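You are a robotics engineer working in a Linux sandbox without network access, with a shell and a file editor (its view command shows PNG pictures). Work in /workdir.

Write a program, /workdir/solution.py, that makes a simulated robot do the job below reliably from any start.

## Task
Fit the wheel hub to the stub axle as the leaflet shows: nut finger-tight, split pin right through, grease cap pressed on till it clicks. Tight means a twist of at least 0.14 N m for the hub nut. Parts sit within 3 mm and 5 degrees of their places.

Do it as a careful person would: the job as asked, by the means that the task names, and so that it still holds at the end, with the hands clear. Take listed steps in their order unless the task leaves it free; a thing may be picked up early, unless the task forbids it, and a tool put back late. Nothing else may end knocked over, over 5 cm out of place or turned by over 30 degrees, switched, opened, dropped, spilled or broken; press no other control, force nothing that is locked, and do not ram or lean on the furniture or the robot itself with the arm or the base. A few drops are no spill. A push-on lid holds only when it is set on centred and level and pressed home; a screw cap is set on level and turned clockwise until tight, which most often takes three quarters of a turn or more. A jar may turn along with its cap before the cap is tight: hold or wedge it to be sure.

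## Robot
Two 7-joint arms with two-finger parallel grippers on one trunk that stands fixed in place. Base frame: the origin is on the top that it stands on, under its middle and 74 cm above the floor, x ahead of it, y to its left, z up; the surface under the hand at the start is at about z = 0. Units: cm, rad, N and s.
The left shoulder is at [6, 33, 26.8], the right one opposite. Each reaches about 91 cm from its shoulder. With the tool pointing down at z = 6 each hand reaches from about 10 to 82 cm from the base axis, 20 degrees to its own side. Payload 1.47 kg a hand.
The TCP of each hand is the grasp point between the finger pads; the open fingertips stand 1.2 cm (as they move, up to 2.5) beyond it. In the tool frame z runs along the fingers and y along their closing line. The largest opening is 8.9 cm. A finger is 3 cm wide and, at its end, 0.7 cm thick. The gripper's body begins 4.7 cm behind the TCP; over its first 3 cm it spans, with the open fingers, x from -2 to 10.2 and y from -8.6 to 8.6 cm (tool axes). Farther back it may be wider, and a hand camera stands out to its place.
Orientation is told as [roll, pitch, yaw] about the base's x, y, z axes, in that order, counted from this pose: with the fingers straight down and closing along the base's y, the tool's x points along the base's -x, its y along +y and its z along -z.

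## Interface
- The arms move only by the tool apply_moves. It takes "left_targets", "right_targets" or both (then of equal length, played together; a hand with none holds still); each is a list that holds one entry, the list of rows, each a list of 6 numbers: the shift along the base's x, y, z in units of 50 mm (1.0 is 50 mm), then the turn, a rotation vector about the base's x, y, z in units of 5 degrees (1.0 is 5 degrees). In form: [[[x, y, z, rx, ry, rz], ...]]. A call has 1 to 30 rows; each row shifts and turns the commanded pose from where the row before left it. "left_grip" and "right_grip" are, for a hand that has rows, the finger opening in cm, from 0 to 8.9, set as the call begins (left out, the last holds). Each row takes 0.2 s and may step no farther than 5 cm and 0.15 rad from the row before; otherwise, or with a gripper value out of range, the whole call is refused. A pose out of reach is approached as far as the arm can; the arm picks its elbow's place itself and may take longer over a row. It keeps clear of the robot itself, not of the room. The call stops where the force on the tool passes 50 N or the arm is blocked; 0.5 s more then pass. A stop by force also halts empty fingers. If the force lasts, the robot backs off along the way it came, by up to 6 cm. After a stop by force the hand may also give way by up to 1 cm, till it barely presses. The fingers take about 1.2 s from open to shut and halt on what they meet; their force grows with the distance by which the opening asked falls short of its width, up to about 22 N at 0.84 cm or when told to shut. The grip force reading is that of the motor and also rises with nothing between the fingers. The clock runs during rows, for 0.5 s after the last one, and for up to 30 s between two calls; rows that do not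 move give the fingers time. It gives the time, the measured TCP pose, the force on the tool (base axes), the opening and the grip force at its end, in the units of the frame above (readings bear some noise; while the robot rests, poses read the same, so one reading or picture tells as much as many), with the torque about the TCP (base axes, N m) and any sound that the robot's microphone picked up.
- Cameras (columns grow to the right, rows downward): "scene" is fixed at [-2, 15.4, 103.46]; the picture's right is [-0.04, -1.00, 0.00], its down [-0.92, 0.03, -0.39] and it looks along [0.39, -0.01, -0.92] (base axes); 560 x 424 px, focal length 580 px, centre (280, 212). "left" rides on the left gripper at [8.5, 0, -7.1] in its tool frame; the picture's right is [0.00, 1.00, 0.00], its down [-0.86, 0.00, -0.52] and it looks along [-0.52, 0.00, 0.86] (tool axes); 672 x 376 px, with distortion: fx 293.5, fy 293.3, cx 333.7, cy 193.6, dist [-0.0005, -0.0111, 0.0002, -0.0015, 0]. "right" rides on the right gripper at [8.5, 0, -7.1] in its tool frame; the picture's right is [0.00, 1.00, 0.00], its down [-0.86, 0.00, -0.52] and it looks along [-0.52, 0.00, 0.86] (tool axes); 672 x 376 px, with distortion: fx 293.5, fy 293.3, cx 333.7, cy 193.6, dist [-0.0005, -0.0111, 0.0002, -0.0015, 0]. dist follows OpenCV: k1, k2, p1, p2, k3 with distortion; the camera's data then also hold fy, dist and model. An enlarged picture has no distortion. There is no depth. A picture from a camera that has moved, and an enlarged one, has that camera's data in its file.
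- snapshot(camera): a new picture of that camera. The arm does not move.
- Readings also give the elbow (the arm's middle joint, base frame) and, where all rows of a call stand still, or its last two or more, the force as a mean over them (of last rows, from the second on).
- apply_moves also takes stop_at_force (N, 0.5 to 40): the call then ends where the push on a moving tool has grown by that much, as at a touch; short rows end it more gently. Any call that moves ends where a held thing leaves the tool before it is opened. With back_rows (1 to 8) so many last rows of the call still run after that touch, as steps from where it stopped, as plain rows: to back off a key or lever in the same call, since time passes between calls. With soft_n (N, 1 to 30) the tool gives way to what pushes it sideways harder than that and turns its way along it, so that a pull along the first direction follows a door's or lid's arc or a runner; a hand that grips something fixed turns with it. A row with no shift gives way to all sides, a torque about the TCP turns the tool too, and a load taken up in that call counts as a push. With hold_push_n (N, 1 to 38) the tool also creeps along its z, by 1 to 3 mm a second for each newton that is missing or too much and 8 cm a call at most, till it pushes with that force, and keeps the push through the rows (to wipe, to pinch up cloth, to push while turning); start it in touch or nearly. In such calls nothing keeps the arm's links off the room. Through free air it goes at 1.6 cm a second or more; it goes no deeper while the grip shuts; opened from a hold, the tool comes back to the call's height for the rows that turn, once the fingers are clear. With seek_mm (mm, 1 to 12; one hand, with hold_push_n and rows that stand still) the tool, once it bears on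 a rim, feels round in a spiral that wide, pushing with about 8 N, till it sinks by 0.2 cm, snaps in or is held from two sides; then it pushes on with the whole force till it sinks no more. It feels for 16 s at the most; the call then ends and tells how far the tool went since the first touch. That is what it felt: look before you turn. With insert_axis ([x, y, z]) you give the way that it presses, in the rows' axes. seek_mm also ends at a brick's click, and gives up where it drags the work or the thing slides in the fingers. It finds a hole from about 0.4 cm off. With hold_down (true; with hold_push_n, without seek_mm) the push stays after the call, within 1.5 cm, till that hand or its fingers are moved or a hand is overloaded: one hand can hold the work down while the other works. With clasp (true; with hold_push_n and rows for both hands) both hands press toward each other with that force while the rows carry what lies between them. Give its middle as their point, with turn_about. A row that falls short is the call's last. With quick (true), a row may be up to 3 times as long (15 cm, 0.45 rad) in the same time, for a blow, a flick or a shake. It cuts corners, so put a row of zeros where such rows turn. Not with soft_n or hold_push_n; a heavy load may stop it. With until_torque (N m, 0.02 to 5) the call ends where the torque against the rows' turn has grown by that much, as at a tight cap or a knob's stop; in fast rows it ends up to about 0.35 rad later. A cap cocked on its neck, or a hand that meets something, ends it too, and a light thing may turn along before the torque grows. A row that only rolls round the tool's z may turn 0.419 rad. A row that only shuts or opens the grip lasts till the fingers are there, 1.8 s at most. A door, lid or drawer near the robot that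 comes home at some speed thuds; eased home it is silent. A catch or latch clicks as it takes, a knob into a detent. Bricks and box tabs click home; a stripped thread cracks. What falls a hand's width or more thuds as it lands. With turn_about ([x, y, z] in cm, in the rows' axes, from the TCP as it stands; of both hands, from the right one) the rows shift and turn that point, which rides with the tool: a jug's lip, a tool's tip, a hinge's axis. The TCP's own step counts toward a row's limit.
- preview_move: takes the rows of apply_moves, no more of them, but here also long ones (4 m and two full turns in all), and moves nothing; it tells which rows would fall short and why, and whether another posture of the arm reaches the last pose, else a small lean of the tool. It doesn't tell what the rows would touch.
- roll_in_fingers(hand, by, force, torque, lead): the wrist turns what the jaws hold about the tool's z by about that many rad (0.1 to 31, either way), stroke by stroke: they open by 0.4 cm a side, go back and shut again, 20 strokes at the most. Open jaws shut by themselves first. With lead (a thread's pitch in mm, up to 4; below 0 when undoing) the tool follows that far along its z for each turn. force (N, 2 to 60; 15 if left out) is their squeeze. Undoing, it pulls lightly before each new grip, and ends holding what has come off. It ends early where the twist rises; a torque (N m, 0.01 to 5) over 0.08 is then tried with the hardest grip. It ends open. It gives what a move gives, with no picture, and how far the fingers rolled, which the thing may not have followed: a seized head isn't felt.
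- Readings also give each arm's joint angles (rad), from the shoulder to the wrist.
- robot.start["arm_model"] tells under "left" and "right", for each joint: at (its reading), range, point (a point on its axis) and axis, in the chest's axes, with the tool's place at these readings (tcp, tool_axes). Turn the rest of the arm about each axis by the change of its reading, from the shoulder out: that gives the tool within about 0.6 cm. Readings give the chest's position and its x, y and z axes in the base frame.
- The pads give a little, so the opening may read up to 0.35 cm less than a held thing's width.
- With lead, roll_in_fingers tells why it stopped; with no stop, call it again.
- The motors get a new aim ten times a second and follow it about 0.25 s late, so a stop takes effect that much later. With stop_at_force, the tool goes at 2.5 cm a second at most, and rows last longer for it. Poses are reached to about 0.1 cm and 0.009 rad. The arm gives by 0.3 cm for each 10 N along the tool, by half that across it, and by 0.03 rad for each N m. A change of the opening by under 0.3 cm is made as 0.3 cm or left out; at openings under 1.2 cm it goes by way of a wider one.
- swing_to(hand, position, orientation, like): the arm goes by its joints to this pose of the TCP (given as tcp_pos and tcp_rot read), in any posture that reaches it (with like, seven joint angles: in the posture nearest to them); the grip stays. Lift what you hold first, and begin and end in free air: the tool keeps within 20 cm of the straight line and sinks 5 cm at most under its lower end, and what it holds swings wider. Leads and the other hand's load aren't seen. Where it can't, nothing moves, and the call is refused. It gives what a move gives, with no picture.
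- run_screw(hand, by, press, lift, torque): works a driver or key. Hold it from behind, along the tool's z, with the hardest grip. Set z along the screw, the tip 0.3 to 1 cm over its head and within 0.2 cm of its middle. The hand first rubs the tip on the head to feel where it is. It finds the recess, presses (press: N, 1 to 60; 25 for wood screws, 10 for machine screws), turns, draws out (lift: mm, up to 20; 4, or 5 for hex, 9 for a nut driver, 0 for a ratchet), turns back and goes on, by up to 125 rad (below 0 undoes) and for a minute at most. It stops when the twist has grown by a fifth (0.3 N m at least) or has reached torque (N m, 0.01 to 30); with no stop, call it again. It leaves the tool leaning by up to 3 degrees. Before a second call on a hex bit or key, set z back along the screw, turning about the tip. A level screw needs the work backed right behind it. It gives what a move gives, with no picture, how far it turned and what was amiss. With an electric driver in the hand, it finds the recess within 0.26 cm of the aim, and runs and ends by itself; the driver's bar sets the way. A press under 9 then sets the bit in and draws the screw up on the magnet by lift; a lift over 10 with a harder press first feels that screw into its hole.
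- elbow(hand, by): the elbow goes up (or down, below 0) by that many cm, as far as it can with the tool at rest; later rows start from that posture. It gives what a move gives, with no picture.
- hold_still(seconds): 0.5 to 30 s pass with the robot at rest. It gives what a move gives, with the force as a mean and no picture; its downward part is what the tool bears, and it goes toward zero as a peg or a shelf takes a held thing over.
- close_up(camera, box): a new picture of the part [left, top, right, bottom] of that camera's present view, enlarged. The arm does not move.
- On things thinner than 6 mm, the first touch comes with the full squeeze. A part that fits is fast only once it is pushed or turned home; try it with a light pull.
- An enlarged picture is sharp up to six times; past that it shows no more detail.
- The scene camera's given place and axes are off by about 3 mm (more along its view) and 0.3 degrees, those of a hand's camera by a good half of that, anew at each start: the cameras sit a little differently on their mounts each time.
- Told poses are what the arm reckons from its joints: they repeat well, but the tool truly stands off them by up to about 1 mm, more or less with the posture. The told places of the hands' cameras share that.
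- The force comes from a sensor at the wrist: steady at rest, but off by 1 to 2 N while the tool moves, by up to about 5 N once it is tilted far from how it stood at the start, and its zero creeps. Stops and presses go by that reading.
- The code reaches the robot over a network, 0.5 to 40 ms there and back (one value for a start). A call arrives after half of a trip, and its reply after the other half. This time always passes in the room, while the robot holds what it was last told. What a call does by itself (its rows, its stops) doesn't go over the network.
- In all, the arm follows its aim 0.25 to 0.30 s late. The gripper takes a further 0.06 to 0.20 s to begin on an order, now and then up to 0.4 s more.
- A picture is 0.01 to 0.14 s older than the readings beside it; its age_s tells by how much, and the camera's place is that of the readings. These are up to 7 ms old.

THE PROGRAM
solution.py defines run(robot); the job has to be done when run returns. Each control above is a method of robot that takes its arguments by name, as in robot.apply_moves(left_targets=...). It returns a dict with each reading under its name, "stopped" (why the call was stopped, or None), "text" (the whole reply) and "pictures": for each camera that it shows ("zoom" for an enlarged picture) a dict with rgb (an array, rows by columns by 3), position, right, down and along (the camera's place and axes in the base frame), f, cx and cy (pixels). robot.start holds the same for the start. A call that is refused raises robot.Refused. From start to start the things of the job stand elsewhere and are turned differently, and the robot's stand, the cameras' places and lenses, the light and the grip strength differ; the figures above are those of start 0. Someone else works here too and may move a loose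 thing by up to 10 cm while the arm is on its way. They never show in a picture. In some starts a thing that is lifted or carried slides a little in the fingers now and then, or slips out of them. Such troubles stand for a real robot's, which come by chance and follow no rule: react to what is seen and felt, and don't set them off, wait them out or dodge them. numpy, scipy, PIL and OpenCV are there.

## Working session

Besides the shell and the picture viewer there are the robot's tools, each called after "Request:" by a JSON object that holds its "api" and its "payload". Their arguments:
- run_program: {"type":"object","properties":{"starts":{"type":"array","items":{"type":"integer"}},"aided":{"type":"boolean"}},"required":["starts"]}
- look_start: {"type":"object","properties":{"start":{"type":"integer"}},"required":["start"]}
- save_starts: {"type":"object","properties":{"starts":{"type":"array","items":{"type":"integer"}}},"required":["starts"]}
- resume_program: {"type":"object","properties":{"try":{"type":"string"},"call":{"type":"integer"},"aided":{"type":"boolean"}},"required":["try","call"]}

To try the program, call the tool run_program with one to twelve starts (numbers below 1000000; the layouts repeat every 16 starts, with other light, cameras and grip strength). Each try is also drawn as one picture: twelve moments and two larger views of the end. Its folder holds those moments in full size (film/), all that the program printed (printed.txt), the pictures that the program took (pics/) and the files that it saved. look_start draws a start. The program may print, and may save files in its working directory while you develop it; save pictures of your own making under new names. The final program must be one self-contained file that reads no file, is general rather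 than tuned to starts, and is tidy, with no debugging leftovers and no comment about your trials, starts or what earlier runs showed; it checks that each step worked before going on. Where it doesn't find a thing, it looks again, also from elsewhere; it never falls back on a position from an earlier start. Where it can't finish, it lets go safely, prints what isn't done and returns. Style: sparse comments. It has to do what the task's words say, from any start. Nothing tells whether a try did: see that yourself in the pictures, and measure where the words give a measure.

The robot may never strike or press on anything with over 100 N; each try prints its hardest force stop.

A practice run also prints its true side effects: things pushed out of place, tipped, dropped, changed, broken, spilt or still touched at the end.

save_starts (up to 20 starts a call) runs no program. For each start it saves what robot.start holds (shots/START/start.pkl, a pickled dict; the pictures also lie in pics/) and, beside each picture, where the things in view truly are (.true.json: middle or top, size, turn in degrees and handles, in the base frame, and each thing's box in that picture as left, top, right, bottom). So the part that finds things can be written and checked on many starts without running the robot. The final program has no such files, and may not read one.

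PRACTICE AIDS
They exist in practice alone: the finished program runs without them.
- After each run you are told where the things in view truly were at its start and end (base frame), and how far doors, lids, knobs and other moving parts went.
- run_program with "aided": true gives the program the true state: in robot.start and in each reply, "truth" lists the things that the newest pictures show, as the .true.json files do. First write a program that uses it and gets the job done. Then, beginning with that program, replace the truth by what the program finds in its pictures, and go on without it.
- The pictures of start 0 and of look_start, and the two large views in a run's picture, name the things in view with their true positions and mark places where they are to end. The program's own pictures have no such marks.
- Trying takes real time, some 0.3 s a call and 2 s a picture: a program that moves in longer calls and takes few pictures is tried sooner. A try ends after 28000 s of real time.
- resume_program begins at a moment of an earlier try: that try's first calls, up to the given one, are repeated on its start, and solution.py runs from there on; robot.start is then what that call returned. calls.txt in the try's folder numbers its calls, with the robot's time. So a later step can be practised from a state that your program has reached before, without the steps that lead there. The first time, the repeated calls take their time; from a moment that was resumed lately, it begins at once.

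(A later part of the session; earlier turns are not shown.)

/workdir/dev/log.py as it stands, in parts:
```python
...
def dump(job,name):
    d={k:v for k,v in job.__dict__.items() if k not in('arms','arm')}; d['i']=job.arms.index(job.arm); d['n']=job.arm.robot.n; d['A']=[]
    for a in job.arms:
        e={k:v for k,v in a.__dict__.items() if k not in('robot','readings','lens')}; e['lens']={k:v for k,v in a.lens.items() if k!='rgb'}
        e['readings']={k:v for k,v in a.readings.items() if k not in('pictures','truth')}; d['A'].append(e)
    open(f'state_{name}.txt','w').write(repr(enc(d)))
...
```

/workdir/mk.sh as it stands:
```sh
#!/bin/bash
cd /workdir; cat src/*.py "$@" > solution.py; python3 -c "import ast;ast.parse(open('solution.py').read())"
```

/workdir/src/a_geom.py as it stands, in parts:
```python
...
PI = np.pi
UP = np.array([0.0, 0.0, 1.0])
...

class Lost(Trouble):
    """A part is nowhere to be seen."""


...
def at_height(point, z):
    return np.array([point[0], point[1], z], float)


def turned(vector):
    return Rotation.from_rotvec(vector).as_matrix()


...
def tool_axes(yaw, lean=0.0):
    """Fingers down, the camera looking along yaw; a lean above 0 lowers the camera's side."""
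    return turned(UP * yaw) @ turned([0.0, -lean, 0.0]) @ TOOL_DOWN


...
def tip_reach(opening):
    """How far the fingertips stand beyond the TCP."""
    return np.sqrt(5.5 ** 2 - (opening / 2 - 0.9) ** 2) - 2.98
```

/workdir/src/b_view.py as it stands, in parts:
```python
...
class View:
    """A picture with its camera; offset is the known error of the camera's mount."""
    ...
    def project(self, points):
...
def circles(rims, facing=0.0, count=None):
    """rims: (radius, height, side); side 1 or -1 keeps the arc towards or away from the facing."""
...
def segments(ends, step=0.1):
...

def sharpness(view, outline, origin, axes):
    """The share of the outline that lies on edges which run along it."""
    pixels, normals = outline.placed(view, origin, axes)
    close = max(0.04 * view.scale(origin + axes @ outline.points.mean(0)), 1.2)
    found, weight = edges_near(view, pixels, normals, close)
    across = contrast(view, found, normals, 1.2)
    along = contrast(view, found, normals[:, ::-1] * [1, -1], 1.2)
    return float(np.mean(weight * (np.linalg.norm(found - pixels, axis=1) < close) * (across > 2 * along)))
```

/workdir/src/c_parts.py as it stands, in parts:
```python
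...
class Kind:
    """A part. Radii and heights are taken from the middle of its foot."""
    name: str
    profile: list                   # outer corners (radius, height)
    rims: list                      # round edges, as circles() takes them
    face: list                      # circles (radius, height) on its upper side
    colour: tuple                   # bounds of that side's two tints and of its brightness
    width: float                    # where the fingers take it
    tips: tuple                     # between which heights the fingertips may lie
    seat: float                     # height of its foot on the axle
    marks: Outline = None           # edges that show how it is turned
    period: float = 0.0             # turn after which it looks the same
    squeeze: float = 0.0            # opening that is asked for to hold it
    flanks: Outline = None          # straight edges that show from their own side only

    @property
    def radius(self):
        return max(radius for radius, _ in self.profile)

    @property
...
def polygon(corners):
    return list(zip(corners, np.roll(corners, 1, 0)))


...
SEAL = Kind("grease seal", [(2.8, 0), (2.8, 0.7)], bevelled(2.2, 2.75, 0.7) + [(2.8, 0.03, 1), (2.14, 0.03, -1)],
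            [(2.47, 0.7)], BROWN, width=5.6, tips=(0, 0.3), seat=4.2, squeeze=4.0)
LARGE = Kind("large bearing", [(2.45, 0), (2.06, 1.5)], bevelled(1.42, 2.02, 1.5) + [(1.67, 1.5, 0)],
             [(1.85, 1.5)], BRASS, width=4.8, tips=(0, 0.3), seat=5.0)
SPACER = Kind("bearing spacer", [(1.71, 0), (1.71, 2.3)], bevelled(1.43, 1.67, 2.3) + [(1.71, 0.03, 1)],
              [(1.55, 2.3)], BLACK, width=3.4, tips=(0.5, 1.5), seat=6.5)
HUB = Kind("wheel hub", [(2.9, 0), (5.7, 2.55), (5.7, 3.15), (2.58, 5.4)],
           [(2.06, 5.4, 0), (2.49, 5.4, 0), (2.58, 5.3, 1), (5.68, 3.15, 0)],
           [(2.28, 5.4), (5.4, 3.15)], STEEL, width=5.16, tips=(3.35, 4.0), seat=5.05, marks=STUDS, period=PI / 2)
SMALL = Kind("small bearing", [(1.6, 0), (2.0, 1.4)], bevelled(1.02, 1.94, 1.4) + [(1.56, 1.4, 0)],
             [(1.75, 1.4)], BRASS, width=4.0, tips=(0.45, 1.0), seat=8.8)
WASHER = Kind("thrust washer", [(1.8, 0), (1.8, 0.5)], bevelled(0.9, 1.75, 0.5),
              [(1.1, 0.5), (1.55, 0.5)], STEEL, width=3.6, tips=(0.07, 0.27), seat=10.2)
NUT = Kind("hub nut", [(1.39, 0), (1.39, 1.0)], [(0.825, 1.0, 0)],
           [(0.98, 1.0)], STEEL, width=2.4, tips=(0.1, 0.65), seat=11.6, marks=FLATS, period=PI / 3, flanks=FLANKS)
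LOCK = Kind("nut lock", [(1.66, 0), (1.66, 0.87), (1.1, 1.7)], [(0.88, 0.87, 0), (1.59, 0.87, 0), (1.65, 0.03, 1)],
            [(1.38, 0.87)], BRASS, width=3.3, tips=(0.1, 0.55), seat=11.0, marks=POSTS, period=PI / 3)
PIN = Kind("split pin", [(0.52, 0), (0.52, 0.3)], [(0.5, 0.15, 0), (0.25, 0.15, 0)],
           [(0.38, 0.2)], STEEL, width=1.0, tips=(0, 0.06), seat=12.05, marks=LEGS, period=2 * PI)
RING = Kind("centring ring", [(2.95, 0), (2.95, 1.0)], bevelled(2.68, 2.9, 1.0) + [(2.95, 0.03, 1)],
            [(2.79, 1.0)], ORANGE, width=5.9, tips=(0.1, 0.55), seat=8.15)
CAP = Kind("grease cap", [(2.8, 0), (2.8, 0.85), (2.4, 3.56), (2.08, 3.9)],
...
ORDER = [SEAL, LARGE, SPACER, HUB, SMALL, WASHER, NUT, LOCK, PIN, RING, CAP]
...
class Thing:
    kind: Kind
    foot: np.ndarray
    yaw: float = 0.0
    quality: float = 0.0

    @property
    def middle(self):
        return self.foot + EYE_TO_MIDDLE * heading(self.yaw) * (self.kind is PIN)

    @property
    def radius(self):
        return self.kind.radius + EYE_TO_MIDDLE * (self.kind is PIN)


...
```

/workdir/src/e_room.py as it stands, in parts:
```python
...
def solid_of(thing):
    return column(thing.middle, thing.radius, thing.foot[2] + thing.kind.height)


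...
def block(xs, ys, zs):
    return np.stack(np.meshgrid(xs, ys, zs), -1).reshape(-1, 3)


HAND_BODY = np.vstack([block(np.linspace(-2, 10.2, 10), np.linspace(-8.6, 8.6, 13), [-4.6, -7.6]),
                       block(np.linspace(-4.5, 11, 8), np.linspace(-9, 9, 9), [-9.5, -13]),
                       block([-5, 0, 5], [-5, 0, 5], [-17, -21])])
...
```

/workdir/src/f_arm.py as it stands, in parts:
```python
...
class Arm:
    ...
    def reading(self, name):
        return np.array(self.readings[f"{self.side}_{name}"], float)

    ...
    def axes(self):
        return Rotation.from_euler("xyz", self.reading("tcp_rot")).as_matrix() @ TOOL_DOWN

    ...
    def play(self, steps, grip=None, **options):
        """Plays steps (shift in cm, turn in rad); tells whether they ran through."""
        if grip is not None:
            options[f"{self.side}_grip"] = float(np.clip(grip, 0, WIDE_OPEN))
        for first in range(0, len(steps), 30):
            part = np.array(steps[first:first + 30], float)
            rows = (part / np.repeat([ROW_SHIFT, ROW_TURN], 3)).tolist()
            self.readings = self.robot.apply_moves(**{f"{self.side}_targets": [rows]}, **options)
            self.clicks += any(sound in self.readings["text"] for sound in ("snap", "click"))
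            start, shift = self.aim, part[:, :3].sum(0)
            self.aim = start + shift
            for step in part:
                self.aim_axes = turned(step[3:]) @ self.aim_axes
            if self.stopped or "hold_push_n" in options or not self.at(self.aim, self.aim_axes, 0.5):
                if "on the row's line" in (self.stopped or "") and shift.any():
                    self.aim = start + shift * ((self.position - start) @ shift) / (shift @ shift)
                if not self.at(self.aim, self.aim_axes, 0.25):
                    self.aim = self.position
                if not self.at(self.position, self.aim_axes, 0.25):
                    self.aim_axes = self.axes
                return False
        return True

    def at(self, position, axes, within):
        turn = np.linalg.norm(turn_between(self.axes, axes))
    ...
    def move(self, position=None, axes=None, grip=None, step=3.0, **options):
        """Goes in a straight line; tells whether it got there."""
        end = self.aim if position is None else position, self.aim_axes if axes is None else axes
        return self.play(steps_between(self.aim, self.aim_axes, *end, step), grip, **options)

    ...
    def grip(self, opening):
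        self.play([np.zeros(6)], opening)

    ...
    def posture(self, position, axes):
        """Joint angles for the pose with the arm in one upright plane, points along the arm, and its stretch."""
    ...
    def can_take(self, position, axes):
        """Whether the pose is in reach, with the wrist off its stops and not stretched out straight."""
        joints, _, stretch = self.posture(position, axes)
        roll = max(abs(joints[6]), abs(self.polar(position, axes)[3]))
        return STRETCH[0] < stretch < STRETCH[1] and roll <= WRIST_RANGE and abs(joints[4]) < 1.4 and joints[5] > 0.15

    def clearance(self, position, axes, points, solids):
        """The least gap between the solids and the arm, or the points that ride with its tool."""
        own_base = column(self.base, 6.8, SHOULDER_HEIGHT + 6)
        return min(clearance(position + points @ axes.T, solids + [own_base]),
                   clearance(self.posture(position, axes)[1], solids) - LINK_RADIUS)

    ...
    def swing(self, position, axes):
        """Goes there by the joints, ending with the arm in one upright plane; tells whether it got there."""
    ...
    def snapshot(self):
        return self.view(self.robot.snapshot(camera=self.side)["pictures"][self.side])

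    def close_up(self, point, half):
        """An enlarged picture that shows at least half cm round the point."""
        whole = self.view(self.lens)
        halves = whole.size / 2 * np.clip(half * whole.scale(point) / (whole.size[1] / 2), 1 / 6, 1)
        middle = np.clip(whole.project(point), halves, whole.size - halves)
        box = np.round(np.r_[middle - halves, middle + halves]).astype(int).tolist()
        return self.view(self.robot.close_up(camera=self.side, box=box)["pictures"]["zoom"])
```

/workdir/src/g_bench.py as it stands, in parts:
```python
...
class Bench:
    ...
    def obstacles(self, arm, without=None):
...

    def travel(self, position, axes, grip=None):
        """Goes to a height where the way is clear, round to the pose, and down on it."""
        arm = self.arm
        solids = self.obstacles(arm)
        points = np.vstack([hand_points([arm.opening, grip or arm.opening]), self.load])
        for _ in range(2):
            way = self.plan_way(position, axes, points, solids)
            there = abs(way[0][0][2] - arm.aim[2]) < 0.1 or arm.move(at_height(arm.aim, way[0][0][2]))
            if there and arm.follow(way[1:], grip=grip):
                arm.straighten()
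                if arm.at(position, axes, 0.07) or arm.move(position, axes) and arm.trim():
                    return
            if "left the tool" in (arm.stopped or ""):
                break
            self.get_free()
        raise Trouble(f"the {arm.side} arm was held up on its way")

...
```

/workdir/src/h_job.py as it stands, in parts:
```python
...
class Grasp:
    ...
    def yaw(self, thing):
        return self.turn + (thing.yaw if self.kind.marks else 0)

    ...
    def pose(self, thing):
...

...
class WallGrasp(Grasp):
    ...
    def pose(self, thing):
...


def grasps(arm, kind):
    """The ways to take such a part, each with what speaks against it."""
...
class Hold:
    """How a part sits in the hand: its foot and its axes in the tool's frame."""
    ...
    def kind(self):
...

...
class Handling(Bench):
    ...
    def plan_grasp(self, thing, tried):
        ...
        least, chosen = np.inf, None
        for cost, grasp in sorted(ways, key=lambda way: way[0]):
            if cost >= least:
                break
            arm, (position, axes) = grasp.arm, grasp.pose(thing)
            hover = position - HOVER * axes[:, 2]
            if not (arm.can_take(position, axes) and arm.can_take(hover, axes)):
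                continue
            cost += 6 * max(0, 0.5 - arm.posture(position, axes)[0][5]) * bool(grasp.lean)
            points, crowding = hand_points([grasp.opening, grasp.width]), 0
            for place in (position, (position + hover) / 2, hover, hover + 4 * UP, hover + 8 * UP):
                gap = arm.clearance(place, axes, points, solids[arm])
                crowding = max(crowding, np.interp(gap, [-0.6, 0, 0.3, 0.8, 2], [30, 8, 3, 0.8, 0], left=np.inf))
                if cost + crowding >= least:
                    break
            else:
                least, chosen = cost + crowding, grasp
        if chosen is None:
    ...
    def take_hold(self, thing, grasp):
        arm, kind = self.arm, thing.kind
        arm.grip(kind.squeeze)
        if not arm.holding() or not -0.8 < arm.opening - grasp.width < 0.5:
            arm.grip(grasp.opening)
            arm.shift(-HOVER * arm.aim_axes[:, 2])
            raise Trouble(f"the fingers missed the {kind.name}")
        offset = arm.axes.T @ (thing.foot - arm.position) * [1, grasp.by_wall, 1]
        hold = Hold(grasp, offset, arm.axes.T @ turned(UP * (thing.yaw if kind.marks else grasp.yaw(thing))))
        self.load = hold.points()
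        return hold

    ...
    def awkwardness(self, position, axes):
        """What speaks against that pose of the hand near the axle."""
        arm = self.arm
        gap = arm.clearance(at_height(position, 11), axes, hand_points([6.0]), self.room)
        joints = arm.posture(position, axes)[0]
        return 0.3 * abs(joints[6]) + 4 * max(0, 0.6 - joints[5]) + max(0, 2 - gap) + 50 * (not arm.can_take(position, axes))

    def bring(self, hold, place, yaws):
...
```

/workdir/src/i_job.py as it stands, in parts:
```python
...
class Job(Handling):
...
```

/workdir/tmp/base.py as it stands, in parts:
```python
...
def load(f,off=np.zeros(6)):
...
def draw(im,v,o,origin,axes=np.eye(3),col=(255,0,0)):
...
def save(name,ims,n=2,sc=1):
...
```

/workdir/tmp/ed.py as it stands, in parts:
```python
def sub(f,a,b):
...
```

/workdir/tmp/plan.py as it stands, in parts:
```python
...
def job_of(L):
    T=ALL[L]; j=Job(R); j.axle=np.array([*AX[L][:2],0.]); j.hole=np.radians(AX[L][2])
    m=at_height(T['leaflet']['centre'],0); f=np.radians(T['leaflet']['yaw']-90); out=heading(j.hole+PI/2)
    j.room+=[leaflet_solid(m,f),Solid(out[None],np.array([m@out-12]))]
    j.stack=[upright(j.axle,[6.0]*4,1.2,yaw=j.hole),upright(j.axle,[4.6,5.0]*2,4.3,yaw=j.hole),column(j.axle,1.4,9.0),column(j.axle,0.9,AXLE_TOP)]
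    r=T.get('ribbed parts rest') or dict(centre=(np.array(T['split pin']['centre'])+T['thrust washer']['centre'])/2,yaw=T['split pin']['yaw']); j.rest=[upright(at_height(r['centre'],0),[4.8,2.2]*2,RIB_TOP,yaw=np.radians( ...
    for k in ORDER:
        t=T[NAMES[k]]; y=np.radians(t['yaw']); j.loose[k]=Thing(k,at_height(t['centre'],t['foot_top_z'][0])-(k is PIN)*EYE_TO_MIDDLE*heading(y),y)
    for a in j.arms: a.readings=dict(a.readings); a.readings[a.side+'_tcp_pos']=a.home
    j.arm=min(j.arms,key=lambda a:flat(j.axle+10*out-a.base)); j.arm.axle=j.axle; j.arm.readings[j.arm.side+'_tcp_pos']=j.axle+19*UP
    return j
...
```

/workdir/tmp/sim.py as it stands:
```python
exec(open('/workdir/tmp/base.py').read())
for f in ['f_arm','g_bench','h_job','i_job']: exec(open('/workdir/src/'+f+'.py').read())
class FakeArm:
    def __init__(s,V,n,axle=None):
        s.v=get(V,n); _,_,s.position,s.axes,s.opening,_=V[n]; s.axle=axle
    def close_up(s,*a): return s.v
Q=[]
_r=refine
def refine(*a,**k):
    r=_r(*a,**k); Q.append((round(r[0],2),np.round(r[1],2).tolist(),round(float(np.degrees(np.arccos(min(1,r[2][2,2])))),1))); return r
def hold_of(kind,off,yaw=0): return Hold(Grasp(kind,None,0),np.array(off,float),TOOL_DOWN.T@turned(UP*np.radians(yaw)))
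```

View /workdir/tmp/m.png

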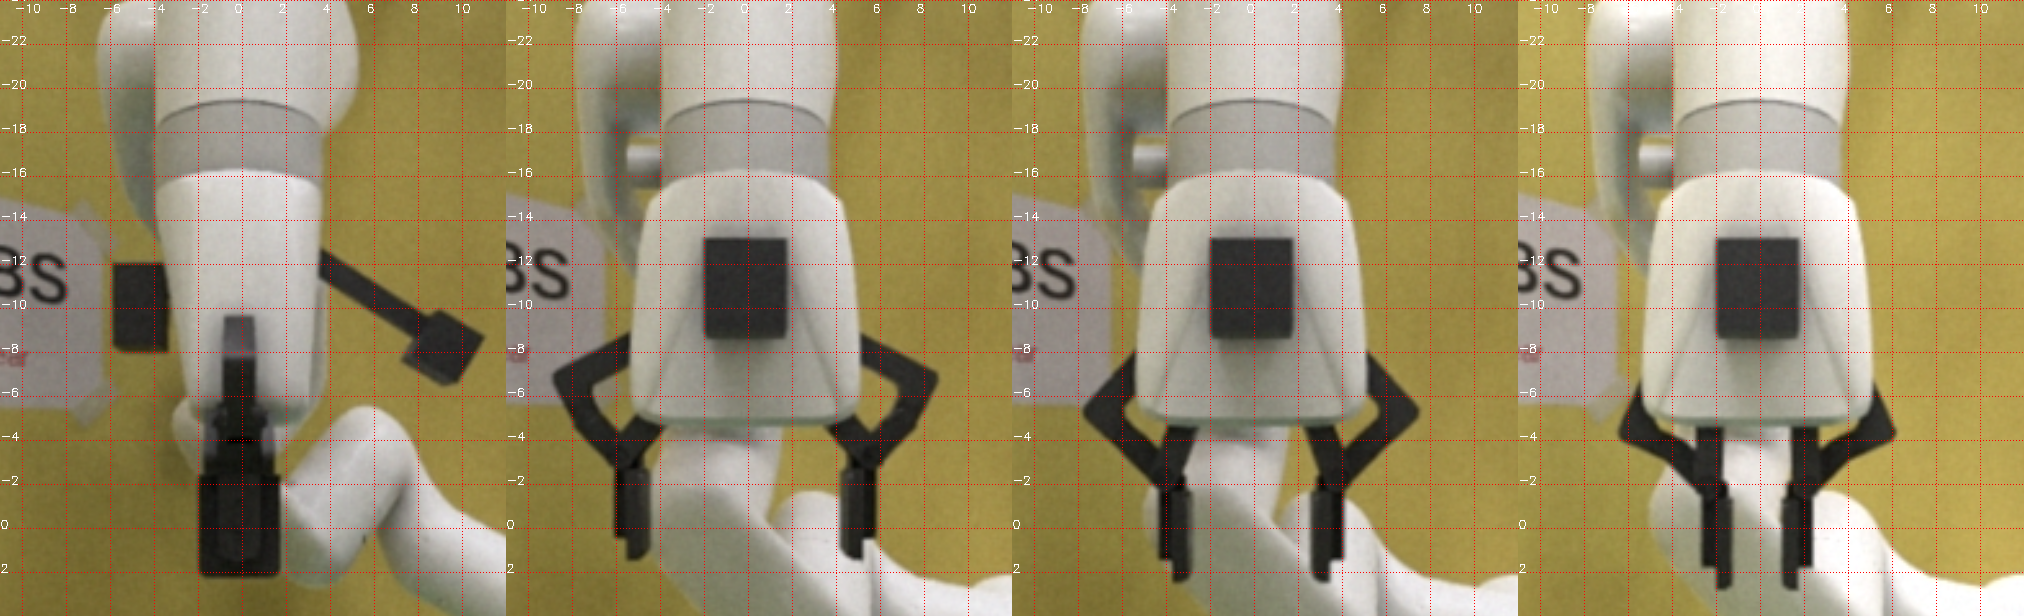

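```bash
cd /workdir && rm -rf src_bak2 && cp -r src src_bak2 && cat > tmp/e1.py <<'E'
exec(open('/workdir/tmp/ed.py').read())
s=open('/workdir/src/e_room.py').read()
a=s.index('HAND_BODY ='); b=s.index('def clearance(')
s=s[:a]+'''HAND_BODY = np.vstack([block(np.linspace(-2.1, 2.1, 4), np.linspace(-5, 5, 9), [-4.6]),
                       block(np.linspace(-3.3, 3.3, 4), np.linspace(-5.2, 5.2, 7), [-8, -11.5, -15]),
                       block([-5.8, 5.5], [-1.7, 0, 1.7], [-8, -12]),
                       block([7.3, 9.2, 11], np.linspace(-3, 3, 5), [-6.5, -9.8]),
                       block([-5, 0, 5], [-5, 0, 5], [-17, -21])])
FINGER_THICKNESS = [(0.0, 0.7), (0.8, 0.7), (1.3, 1.4), (2.6, 1.7), (4.0, 2.0)]


def hand_points(openings):
    """Points on the hand, in its own frame, with the fingers at each of the openings."""
    points = [HAND_BODY]
    for opening in openings:
        for above, thickness in FINGER_THICKNESS:
            across = opening / 2 + np.linspace(0, thickness, 3)
            points.append(block(np.linspace(-1.5, 1.5, 5), np.r_[across, -across], [tip_reach(opening) - above]))
        root, knuckle = (opening / 2 + 2, tip_reach(opening) - 4), (5.7 + 0.35 * opening, -3.3 - 0.37 * opening)
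        points += [block([-0.8, 0.8], [-y, y], [z]) for y, z in np.linspace(root, knuckle, 5)[1:]]
    return np.vstack(points)


'''+s[b:]
open('/workdir/src/e_room.py','w').write(s)

# parts: bore, tilt
sub('c_parts.py','''    seat: float                     # height of its foot on the axle
''','''    seat: float                     # height of its foot on the axle
    bore: float = 0.0               # radius inside which fingertips would miss its top
''')
for a,b in (('seat=4.2, squeeze','seat=4.2, bore=2.14, squeeze'),('seat=5.0)','seat=5.0, bore=1.37)'),('seat=6.5)','seat=6.5, bore=1.38)'),
 ('tips=(3.35, 4.0), seat=5.05, marks','tips=(3.35, 4.0), seat=5.05, bore=2.0,\n           marks'),('seat=8.8)','seat=8.8, bore=1.0)'),('seat=10.2)','seat=10.2, bore=0.88)'),
 ('seat=11.6, marks','seat=11.6, bore=0.85,\n           marks'),('seat=11.0, marks','seat=11.0, bore=1.15, marks'),('seat=8.15)','seat=8.15, bore=2.6)')):
    sub('c_parts.py',a,b)
sub('c_parts.py','''    quality: float = 0.0

    @property
    def middle''','''    quality: float = 0.0
    tilt: tuple = (0.0, 0.0, 0.0)   # as a rotation vector

    @property
    def up(self):
        return turned(self.tilt)[:, 2]

    @property
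    def middle''')
sub('b_view.py','''< 2)))




def sharpness''','''< 2)))


def sharpness''') if 0 else None

# arm
sub('f_arm.py','''                    self.aim_axes = self.axes
                return False
''','''                    self.aim_axes = self.axes
                if "left the tool" in (self.stopped or ""):
                    raise Dropped("a part slipped out of the fingers")
                return False
''')
sub('a_geom.py','''class Lost(Trouble):''','''class Dropped(Trouble):
    """A part has left the hand."""


class Lost(Trouble):''')
sub('f_arm.py','''    def clearance(self, position, axes, points, solids):''','''    def strain(self, position, axes):
        """What speaks against the posture: a wrist stretched out straight, an elbow folded tight."""
        joints = self.posture(position, axes)[0]
        return 5 * max(0, 0.55 - joints[5]) + 12 * max(0, joints[3] - 2.88)

    def clearance(self, position, axes, points, solids):''')
sub('g_bench.py','''            if "left the tool" in (arm.stopped or ""):
                break
''','')
sub('h_job.py','''            cost += 6 * max(0, 0.5 - arm.posture(position, axes)[0][5]) * bool(grasp.lean)
''','''            cost += arm.strain(position, axes) * bool(grasp.lean)
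''')
sub('h_job.py','''        joints = arm.posture(position, axes)[0]
        return 0.3 * abs(joints[6]) + 4 * max(0, 0.6 - joints[5]) + max(0, 2 - gap) + 50 * (not arm.can_take(position, axes))
''','''        roll = abs(arm.posture(position, axes)[0][6])
        return 0.3 * roll + arm.strain(position, axes) + max(0, 2 - gap) + 50 * (not arm.can_take(position, axes))
''')
sub('h_job.py','''        hold = Hold(grasp, offset, arm.axes.T @ turned(UP * (thing.yaw if kind.marks else grasp.yaw(thing))))
''','''        axes = turned(thing.tilt) @ turned(UP * (thing.yaw if kind.marks else grasp.yaw(thing)))
        hold = Hold(grasp, offset, arm.axes.T @ axes)
''')
E
python3 tmp/e1.py; grep -n "^def sharpness" -B5 src/*.py | head; sed -i 's/^y=np.radians(t\[.yaw.\]); j.loose//' tmp/plan.py; python3 - <<'E'
s=open('/workdir/tmp/plan.py').read()
s=s.replace("t=T[NAMES[k]]; y=np.radians(t['yaw']);","t=T.get(NAMES[k]) or dict(centre=2*np.array(r['centre'])-T['thrust washer']['centre'],yaw=r['yaw'],foot_top_z=[1.3]); y=np.radians(t['yaw'])+PI*(k is PIN);")
s=s.replace("r=T.get('ribbed parts rest') or dict(centre=(np.array(T['split pin']['centre'])+T['thrust washer']['centre'])/2,yaw=T['split pin']['yaw'])","r=T.get('ribbed parts rest') or dict(centre=(np.array(T['split pin']['centre'])+T['thrust washer']['centre'])/2,yaw=T['split pin']['yaw'])")
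open('/workdir/tmp/plan.py','w').write(s)
E
timeout 550 python3 tmp/plan.py 2>&1 | cut -c1-330
```

```text
src/b_view.py-212-    return values, float(np.mean(weight * (np.abs(misses(values)) < 2)))
src/b_view.py-213-
src/b_view.py-214-
src/b_view.py-215-
src/b_view.py-216-
src/b_view.py:217:def sharpness(view, outline, origin, axes):
L0 l [34. 13. 45.] | large lW l-0.65 gap2.5 q6 0.7 awk0.5 | pin l l0 gap6.2 q6 0.7 | ring r l0 gap1.5 q6 0.6 2s
L1 r [ 33. -19. 135.] | seal l l0 gap0.9 q6 0.6 2s | large rW l-0.65 gap5.5 q6 1.4 awk0.5 | small l l0.1 gap1.2 q6 1.0 3s | pin r l0 gap5.3 q6 0.8 | cap r l-0.12 gap0.8 q6 0.6 3s
L2 r [ 35. -27.  90.] | large rW l-0.65 gap2.8 q6 1.0 awk0.6 | nut l l0 gap0.7 q6 0.9 2s | pin r l0 gap10.3 q6 0.5
L3 l [25 23 90] | seal r l0.3 gap0.3 q6 0.6 4s | large lW l-0.65 gap2.1 q6 0.7 awk0.6 | nut l l0.3 gap2.0 q6 0.7 3s | lock l l0 gap0.8 q6 0.4 2s | pin l l0 gap4.6 q6 0.5
L4 r [ 37. -16. 135.] | large rW l-0.65 gap2.0 q6 0.7 awk0.5 | pin r l0 gap6.2 q6 0.8
L5 l [34. 20. 45.] | large lW l-0.65 gap6.3 q6 0.6 awk0.5 | nut l l0.1 gap0.6 q6 0.5 4s | pin NONE
L6 r [ 37. -16. 135.] | large rW l-0.65 gap1.4 q6 0.7 awk0.5 | nut r l0.1 gap0.8 q6 0.3 2s | pin r l0 gap7.2 q6 1.0
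L7 r [ 37. -16. 135.] | large rW l0.65 gap2.7 q6 1.1 awk0.0 | spacer l l0 gap0.8 q6 0.6 2s | lock r l0.1 gap1.0 q6 0.6 2s | pin r l0.15 gap0.7 q6 0.5
L8 r [ 37. -16. 135.] | large rW l-0.65 gap2.0 q6 0.9 awk0.5 | spacer l l0.1 gap1.0 q6 0.8 3s | small r l0 gap0.9 q6 0.6 2s | pin r l0 gap4.4 q6 0.5
L9 r [ 35 -27  90] | large rW l-0.65 gap1.7 q6 1.1 awk0.6 | nut r l0.3 gap3.4 q6 0.8 | pin r l0 gap7.4 q6 0.4
L10 r [ 30. -16. 135.] | large rW l-0.65 gap2.0 q6 1.0 awk0.6 | nut r l0.2 gap0.8 q6 0.5 5s | pin r l0 gap5.9 q6 0.6
L11 r [ 37. -16. 135.] | large rW l-0.65 gap4.6 q6 0.6 awk0.5 | spacer l l0.1 gap1.8 q6 0.7 3s | pin r l0 gap11.7 q6 0.7
L12 r [ 35 -27  90] | large rW l-0.65 gap3.0 q6 0.6 awk0.6 | small r l0.3 gap2.1 q6 0.8 5s | nut r l0.2 gap1.2 q6 0.6 | pin r l0 gap10.5 q6 0.5 | ring l l0 gap1.0 q6 0.9 2s
L13 r [ 30.  -8. 135.] | large rW l-0.65 gap3.2 q6 1.0 awk0.5 | small r l0.4 gap1.1 q6 0.7 7s | lock r l0 gap0.7 q6 0.4 3s | pin r l0 gap9.1 q6 0.5
L14 l [34. 20. 45.] | seal r l0 gap2.0 q6 0.8 | large lW l-0.65 gap3.4 q6 0.6 awk0.5 | lock l l0 gap0.0 q6 0.4 8s | pin l l0 gap2.1 q6 0.4
L15 r [ 33. -12. 135.] | large rW l-0.65 gap1.0 q6 0.7 awk0.5 | spacer r l0.4 gap1.4 q6 0.8 7s | pin r l0 gap5.0 q6 0.7
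```

```bash
cd /workdir && python3 - <<'E'
s=open('/workdir/src/b_view.py').read().replace('\n\n\n\n\ndef sharp','\n\n\ndef sharp'); open('/workdir/src/b_view.py','w').write(s)
E
cat > tmp/t1.py <<'E'
__name__='x'
exec(open('/workdir/tmp/plan.py').read())
j=job_of(5); th=j.loose[PIN]; print(th.foot,th.yaw, ALL[5]['leaflet'], ALL[5]['split pin'])
for k in ORDER[:8]: del j.loose[k]; j.stack.append(solid_of(Thing(k,j.axle+k.seat*UP)))
for arm in j.arms:
  for c,g in grasps(arm,PIN):
    p,ax=g.pose(th); sol=j.obstacles(arm,th); pts=hand_points([g.opening,g.width])
    print(arm.side,round(g.turn,1),g.lean,arm.can_take(p,ax),arm.can_take(p-7*ax[:,2],ax),arm.posture(p,ax)[0],round(arm.posture(p,ax)[2],1),round(arm.posture(p-7*ax[:,2],ax)[2],1),[ (i,round(float(arm.clearance(p,ax,pts,[s])),1)) for i,s in enumerate(sol) if arm.clearance(p,ax,pts,[s])<1.5])
E
python3 tmp/t1.py
```

```text
[10.77   1.484  1.3  ] 1.1519173063162573 {'name': 'leaflet', 'centre': [54.7, -0.2, 13.3], 'size': [42.0, 19.3, 26.5], 'yaw': -132.0, 'tilt': 0, 'foot_top_z': [0.0, 26.5], 'box': [-20, 54, 196, 390]} {'name': 'split pin', 'centre': [11.4, 2.9, 1.5], 'size': [4.1, 1.0, 0.3], 'yaw': -114.0, 'tilt': 0, 'foot_top_z': [1.3, 1.6]}
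left 0 0 True True [ 1.441 -0.046 -0.     2.753 -0.     0.434 -0.549] 25.4 26.8 [(0, 0.9), (1, -1.5)]
left 0 -0.15 True True [ 1.442 -0.105 -0.     2.861  0.298  0.268 -0.831] 22.2 22.5 [(1, -1.1)]
left 3.1 0 True True [ 1.441 -0.046 -0.     2.753 -0.     0.434  2.593] 25.4 26.8 [(0, 0.9), (1, -1.5)]
left 3.1 0.15 True True [ 1.442 -0.105 -0.     2.861  0.298  0.268  2.311] 22.2 22.5 [(1, -1.1)]
right 0 0 True True [ 1.444 -0.027  0.     2.73  -0.     0.438 -2.85 ] 26.1 27.4 [(0, 0.9), (1, -1.5)]
right 0 -0.15 False False [ 1.423  0.05   0.     2.588  0.066  0.649 -2.926] 30.2 32.5 [(1, -1.1)]
right 3.1 0 True True [ 1.444 -0.027  0.     2.73   0.     0.438  0.292] 26.1 27.4 [(0, 0.9), (1, -1.5)]
right 3.1 0.15 True True [1.423 0.05  0.    2.588 0.066 0.649 0.216] 30.2 32.5 [(1, -1.1)]
```

```bash
cd /workdir && cat > dev/hand.py <<'E'


def run(robot):
    import pickle
    job = Job(robot); a, b = job.arms; out = []
    b.move(b.home)
    for p, yaw, lean in (((24, 6, 30), PI, 0), ((10, 12, 30), -PI / 2, 0.2), ((16, 4, 24), PI, 0.2)):
        print(a.swing(np.array(p, float), tool_axes(yaw, lean)))
        out.append(robot.snapshot(camera="left")["pictures"]["left"])
    pickle.dump(out, open("hand.pkl", "wb"))
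E
./mk.sh dev/hand.py
```

```text
(no output)
```

Request:
{"api": "run_program", "payload": {"starts": [5], "aided": true}}

```text
start 5: the program ran to its end; ended at 12 s after 7 calls; force stops 0; side effects: none; picture: runs/041_start5/film.png
truly, at the start (base frame, cm): brown grease seal middle [26.1, 48.0, 0.4], turned 19.0 degrees; large taper bearing middle [44.4, 38.7, 0.8], turned 136.0 degrees; black bearing spacer middle [26.4, 36.0, 1.1], turned -104.0 degrees; wheel hub middle [49.8, 24.3, 2.7], turned 132.0 degrees; small taper bearing middle [60.0, 33.7, 0.7], turned 122.0 degrees; thrust washer middle [13.9, 8.5, 1.5], turned -114.0 degrees; split pin middle [11.4, 2.8, 1.5], turned -114.0 degrees; orange centring ring middle [40.1, 8.9, 0.5], turned 174.0 degrees; hub nut middle [37.2, 26.9, 0.5], turned -26.0 degrees; grease cap middle [24.3, 13.6, 1.9], turned -123.0 degrees; leaflet middle [54.7, -0.3, 13.3], turned -132.0 degrees
truly, at the end (base frame, cm): brown grease seal middle [26.1, 48.0, 0.4], turned 19.0 degrees; large taper bearing middle [44.4, 38.7, 0.8], turned 136.0 degrees; black bearing spacer middle [26.4, 36.0, 1.1], turned -104.0 degrees; wheel hub middle [49.8, 24.3, 2.7], turned 132.0 degrees; small taper bearing middle [60.0, 33.7, 0.7], turned 122.0 degrees; thrust washer middle [13.9, 8.5, 1.5], turned -114.0 degrees; slotted nut lock middle [12.4, 16.3, 0.9], turned 165.0 degrees; split pin middle [11.4, 2.8, 1.5], turned -114.0 degrees; orange centring ring middle [40.1, 8.9, 0.5], turned 174.0 degrees; hub nut middle [37.2, 26.9, 0.5], turned -26.0 degrees; grease cap middle [24.3, 13.6, 1.9], turned -123.0 degrees; ribbed parts rest middle [12.6, 5.5, 0.7], turned -114.0 degrees; leaflet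 middle [54.7, -0.3, 13.3], turned -132.0 degrees
True
True
True
```

```bash
cd /workdir && cat runs/041*/printed.txt; cat > tmp/t1.py <<'E'
exec(open('/workdir/tmp/sim.py').read())
O=pickle.load(open(glob.glob('/workdir/runs/041*/hand.pkl')[0],'rb'))
ims=[]
for pic in O:
    v=View(pic); im=v.rgb.copy(); ims.append(v.rgb)
    c=[(5.5,4.5),(5.5,-4.5),(-11,-4.5),(-11,4.5)]
    o=segments(polygon([(x,y,13) for x,y in c])+polygon([(x,y,0) for x,y in c]),0.3)+circles([(4.5,0,0),(4.5,6,0)])
    draw(im,v,o,np.zeros(3)); ims.append(im)
save('m',ims,2)
E
python3 tmp/t1.py
```

```text
True
True
True
```

View /workdir/tmp/m.png

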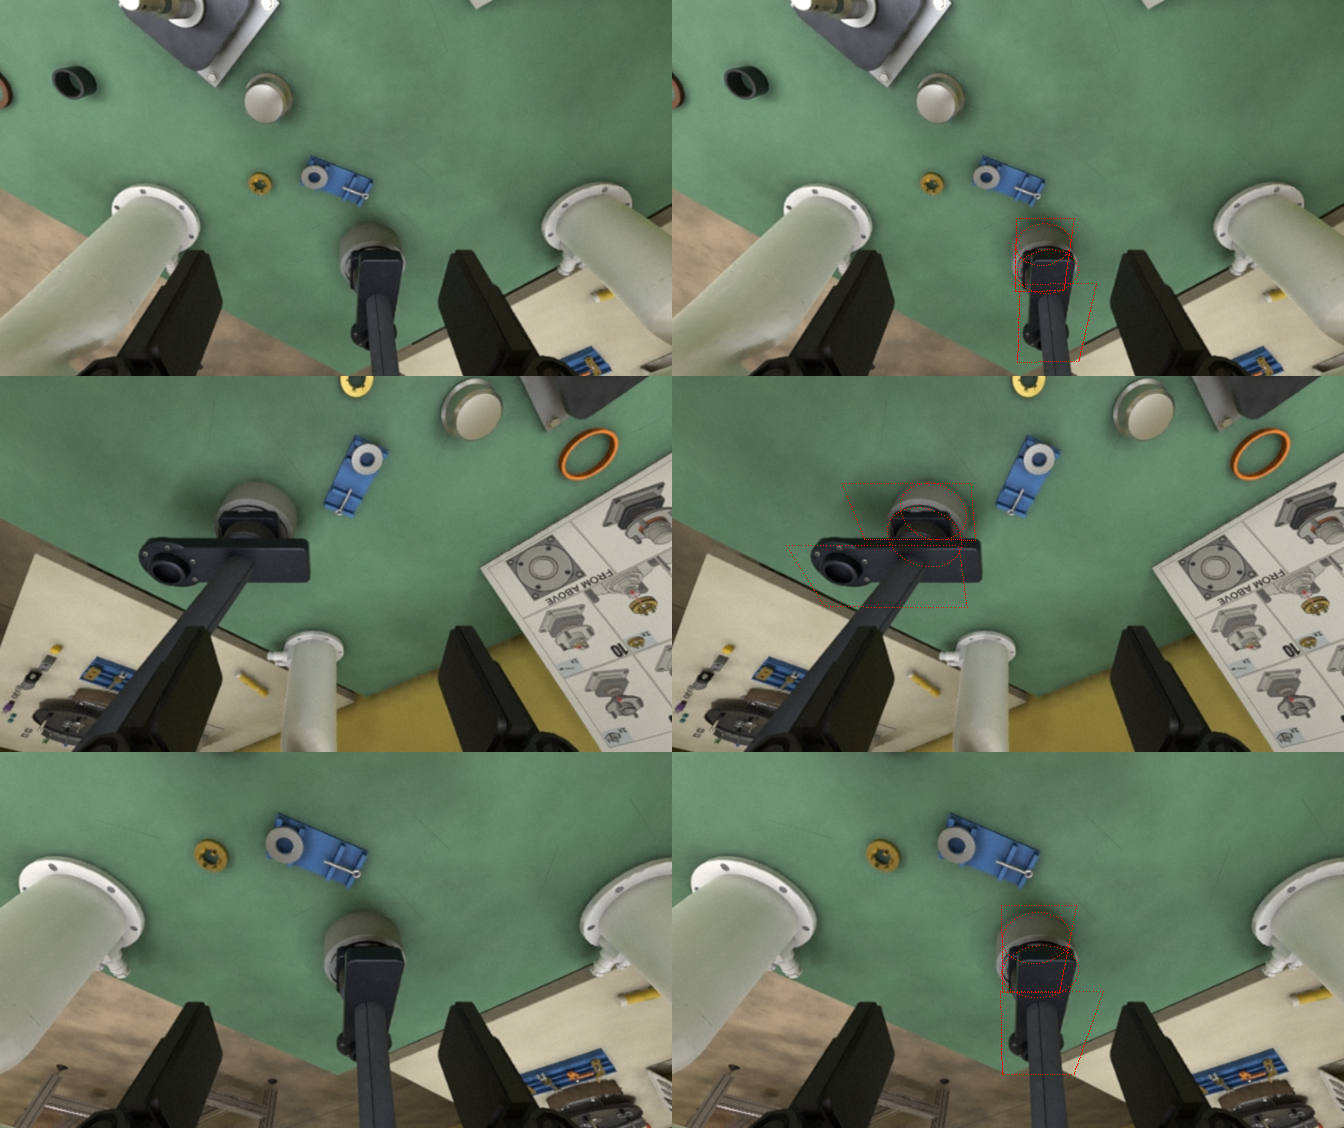

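```bash
cd /workdir && cat > tmp/t1.py <<'E'
exec(open('/workdir/tmp/sim.py').read())
O=pickle.load(open(glob.glob('/workdir/runs/041*/hand.pkl')[0],'rb')); V=[View(p) for p in O]
for px in ([(361,259),(310,165),(349,209)],[(403,259),(310,205),(403,209)]):
    r=least_squares(lambda X:np.concatenate([v.project(X)-p for v,p in zip(V,px)]),[3,0,12]); print(r.x,r.fun)
ims=[]
for v in V:
    S=3; c=v.project([0,0,9]); x0,y0=int(c[0]-110),int(c[1]-85)
    im=cv2.resize(v.rgb[max(y0,0):y0+190,x0:x0+220],None,fx=S,fy=S,interpolation=cv2.INTER_CUBIC); im=np.clip(im*1.7,0,255).astype(np.uint8)
    def d(o,col):
        for p in (v.project(o.points)-[x0,max(y0,0)]+0.5)*S: cv2.circle(im,(int(p[0]),int(p[1])),1,col,-1)
    d(circles([(4.8,0,0),(4.8,5,0)],count=40),(255,0,0))
    d(segments(polygon([(x,y,14.5) for x,y in [(6.3,2.3),(6.3,-2.3),(-10,-2.3),(-10,2.3)]]),0.5),(0,255,255))
    d(circles([(3.3,9,0)],count=40),(255,255,0))
    d(segments([[(0,0,14),(0,0,30)]],0.5),(255,0,255))
    ims.append(im)
save('m',ims,3)
E
python3 tmp/t1.py
```

```text
[ 7.301  2.847 10.764] [-0.328 -0.206 -2.327  3.882 -2.255 -2.724]
[ 7.327 -2.141 11.073] [-0.566  1.2    0.191 -0.328  0.588 -0.651]
```

View /workdir/tmp/m.png

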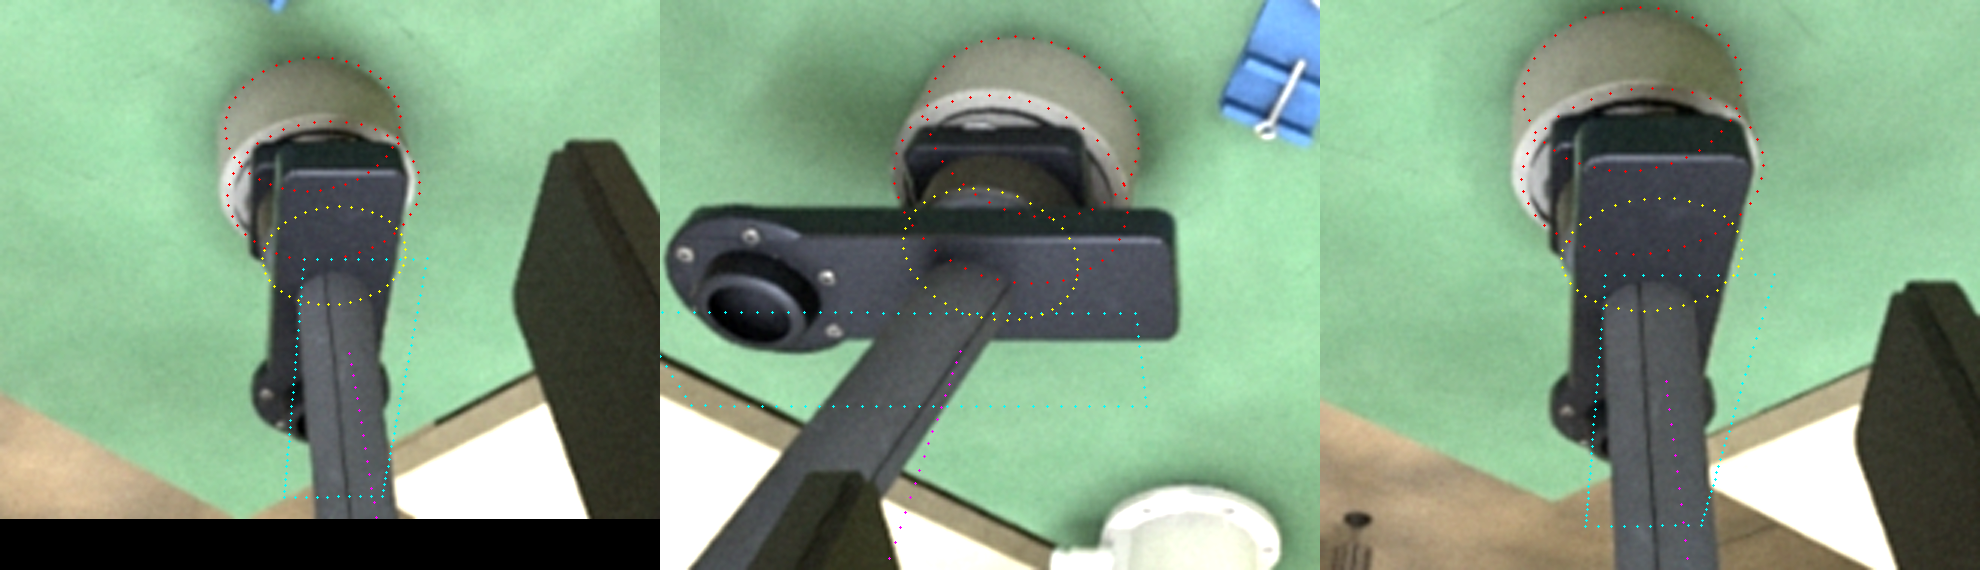

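```bash
cd /workdir && cat > dev/hand.py <<'E'


def run(robot):
    import pickle
    np.set_printoptions(precision=2, suppress=True)
    job = Job(robot); a, b = job.arms; out = []
    b.move(b.home)
    def say(n): print(n, a.position, a.reading("ft_force"), a.stopped, [l[:200] for l in a.readings["text"].split("\n") if "reach" in l])
    print(a.swing(np.array([12, 0.3, 22]), tool_axes(PI)))
    a.grip(0)
    a.move(np.array([8.0, 0.3, 17])); say("over")
    a.move(np.array([8.0, 0.3, 11]), step=0.3, stop_at_force=3); say("down")
    a.move(at_height(a.aim, 18))
    a.move(np.array([13.0, 0.3, 18]))
    a.move(np.array([10.26, 0.35, 20]), tool_axes(np.radians(66 + 180)), grip=2.2); say("over pin")
    out.append(a.close_up(np.array([11, 2, 1.3]), 3).rgb)
    a.move(np.array([10.26, 0.35, 4.5]), step=0.5, stop_at_force=3); say("down pin")
    out.append(a.close_up(np.array([11, 2, 1.3]), 3).rgb)
    a.move(at_height(a.aim, 20))
    a.move(np.array([16, 1, 10]), tool_axes(np.radians(156)), grip=8)
    out.append(a.close_up(np.array([11.4, 2.8, 1.3]), 3).rgb)
    a.move(at_height(a.aim, 20))
    pickle.dump(out, open("hand.pkl", "wb"))
E
./mk.sh dev/hand.py
```

```text
(no output)
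```

Request:
{"api": "run_program", "payload": {"starts": [5], "aided": true}}

```text
start 5: the program ran to its end; ended at 32 s after 16 calls; force stops 0; side effects: none; picture: runs/042_start5/film.png
truly, at the start (base frame, cm): brown grease seal middle [26.1, 48.0, 0.4], turned 19.0 degrees; large taper bearing middle [44.4, 38.7, 0.8], turned 136.0 degrees; black bearing spacer middle [26.4, 36.0, 1.1], turned -104.0 degrees; wheel hub middle [49.8, 24.3, 2.7], turned 132.0 degrees; small taper bearing middle [60.0, 33.7, 0.7], turned 122.0 degrees; thrust washer middle [13.9, 8.5, 1.5], turned -114.0 degrees; split pin middle [11.4, 2.8, 1.5], turned -114.0 degrees; orange centring ring middle [40.1, 8.9, 0.5], turned 174.0 degrees; hub nut middle [37.2, 26.9, 0.5], turned -26.0 degrees; grease cap middle [24.3, 13.6, 1.9], turned -123.0 degrees; leaflet middle [54.7, -0.3, 13.3], turned -132.0 degrees
truly, at the end (base frame, cm): brown grease seal middle [26.1, 48.0, 0.4], turned 19.0 degrees; large taper bearing middle [44.4, 38.7, 0.8], turned 136.0 degrees; black bearing spacer middle [26.4, 36.0, 1.1], turned -104.0 degrees; wheel hub middle [49.8, 24.3, 2.7], turned 132.0 degrees; small taper bearing middle [60.0, 33.7, 0.7], turned 122.0 degrees; thrust washer middle [13.9, 8.5, 1.5], turned -114.0 degrees; split pin middle [11.4, 2.8, 1.5], turned -114.0 degrees; orange centring ring middle [40.1, 8.9, 0.5], turned 174.0 degrees; hub nut middle [37.2, 26.9, 0.5], turned -26.0 degrees; grease cap middle [24.3, 13.6, 1.9], turned -123.0 degrees; ribbed parts rest middle [12.6, 5.5, 0.7], turned -114.0 degrees; leaflet middle [54.7, -0.3, 13.3], turned -132.0 degrees
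True
over [ 8.03  0.29 16.93] [-0.1  0.  -0.1] None []
down [ 8.02  0.25 11.02] [ 0.1 -0.1  0.1] None []
over pin [10.36  0.41 19.97] [ 0.   0.1 -0.2] None []
down pin [10.3   0.36  4.43] [ 0.  -0.1  0.3] None []
```

```bash
cd /workdir && cat runs/042*/printed.txt; cat > tmp/t1.py <<'E'
exec(open('/workdir/tmp/sim.py').read())
save('m',pickle.load(open(glob.glob('/workdir/runs/042*/hand.pkl')[0],'rb')),3)
E
python3 tmp/t1.py
```

```text
True
over [ 8.03  0.29 16.93] [-0.1  0.  -0.1] None []
down [ 8.02  0.25 11.02] [ 0.1 -0.1  0.1] None []
over pin [10.36  0.41 19.97] [ 0.   0.1 -0.2] None []
down pin [10.3   0.36  4.43] [ 0.  -0.1  0.3] None []
```

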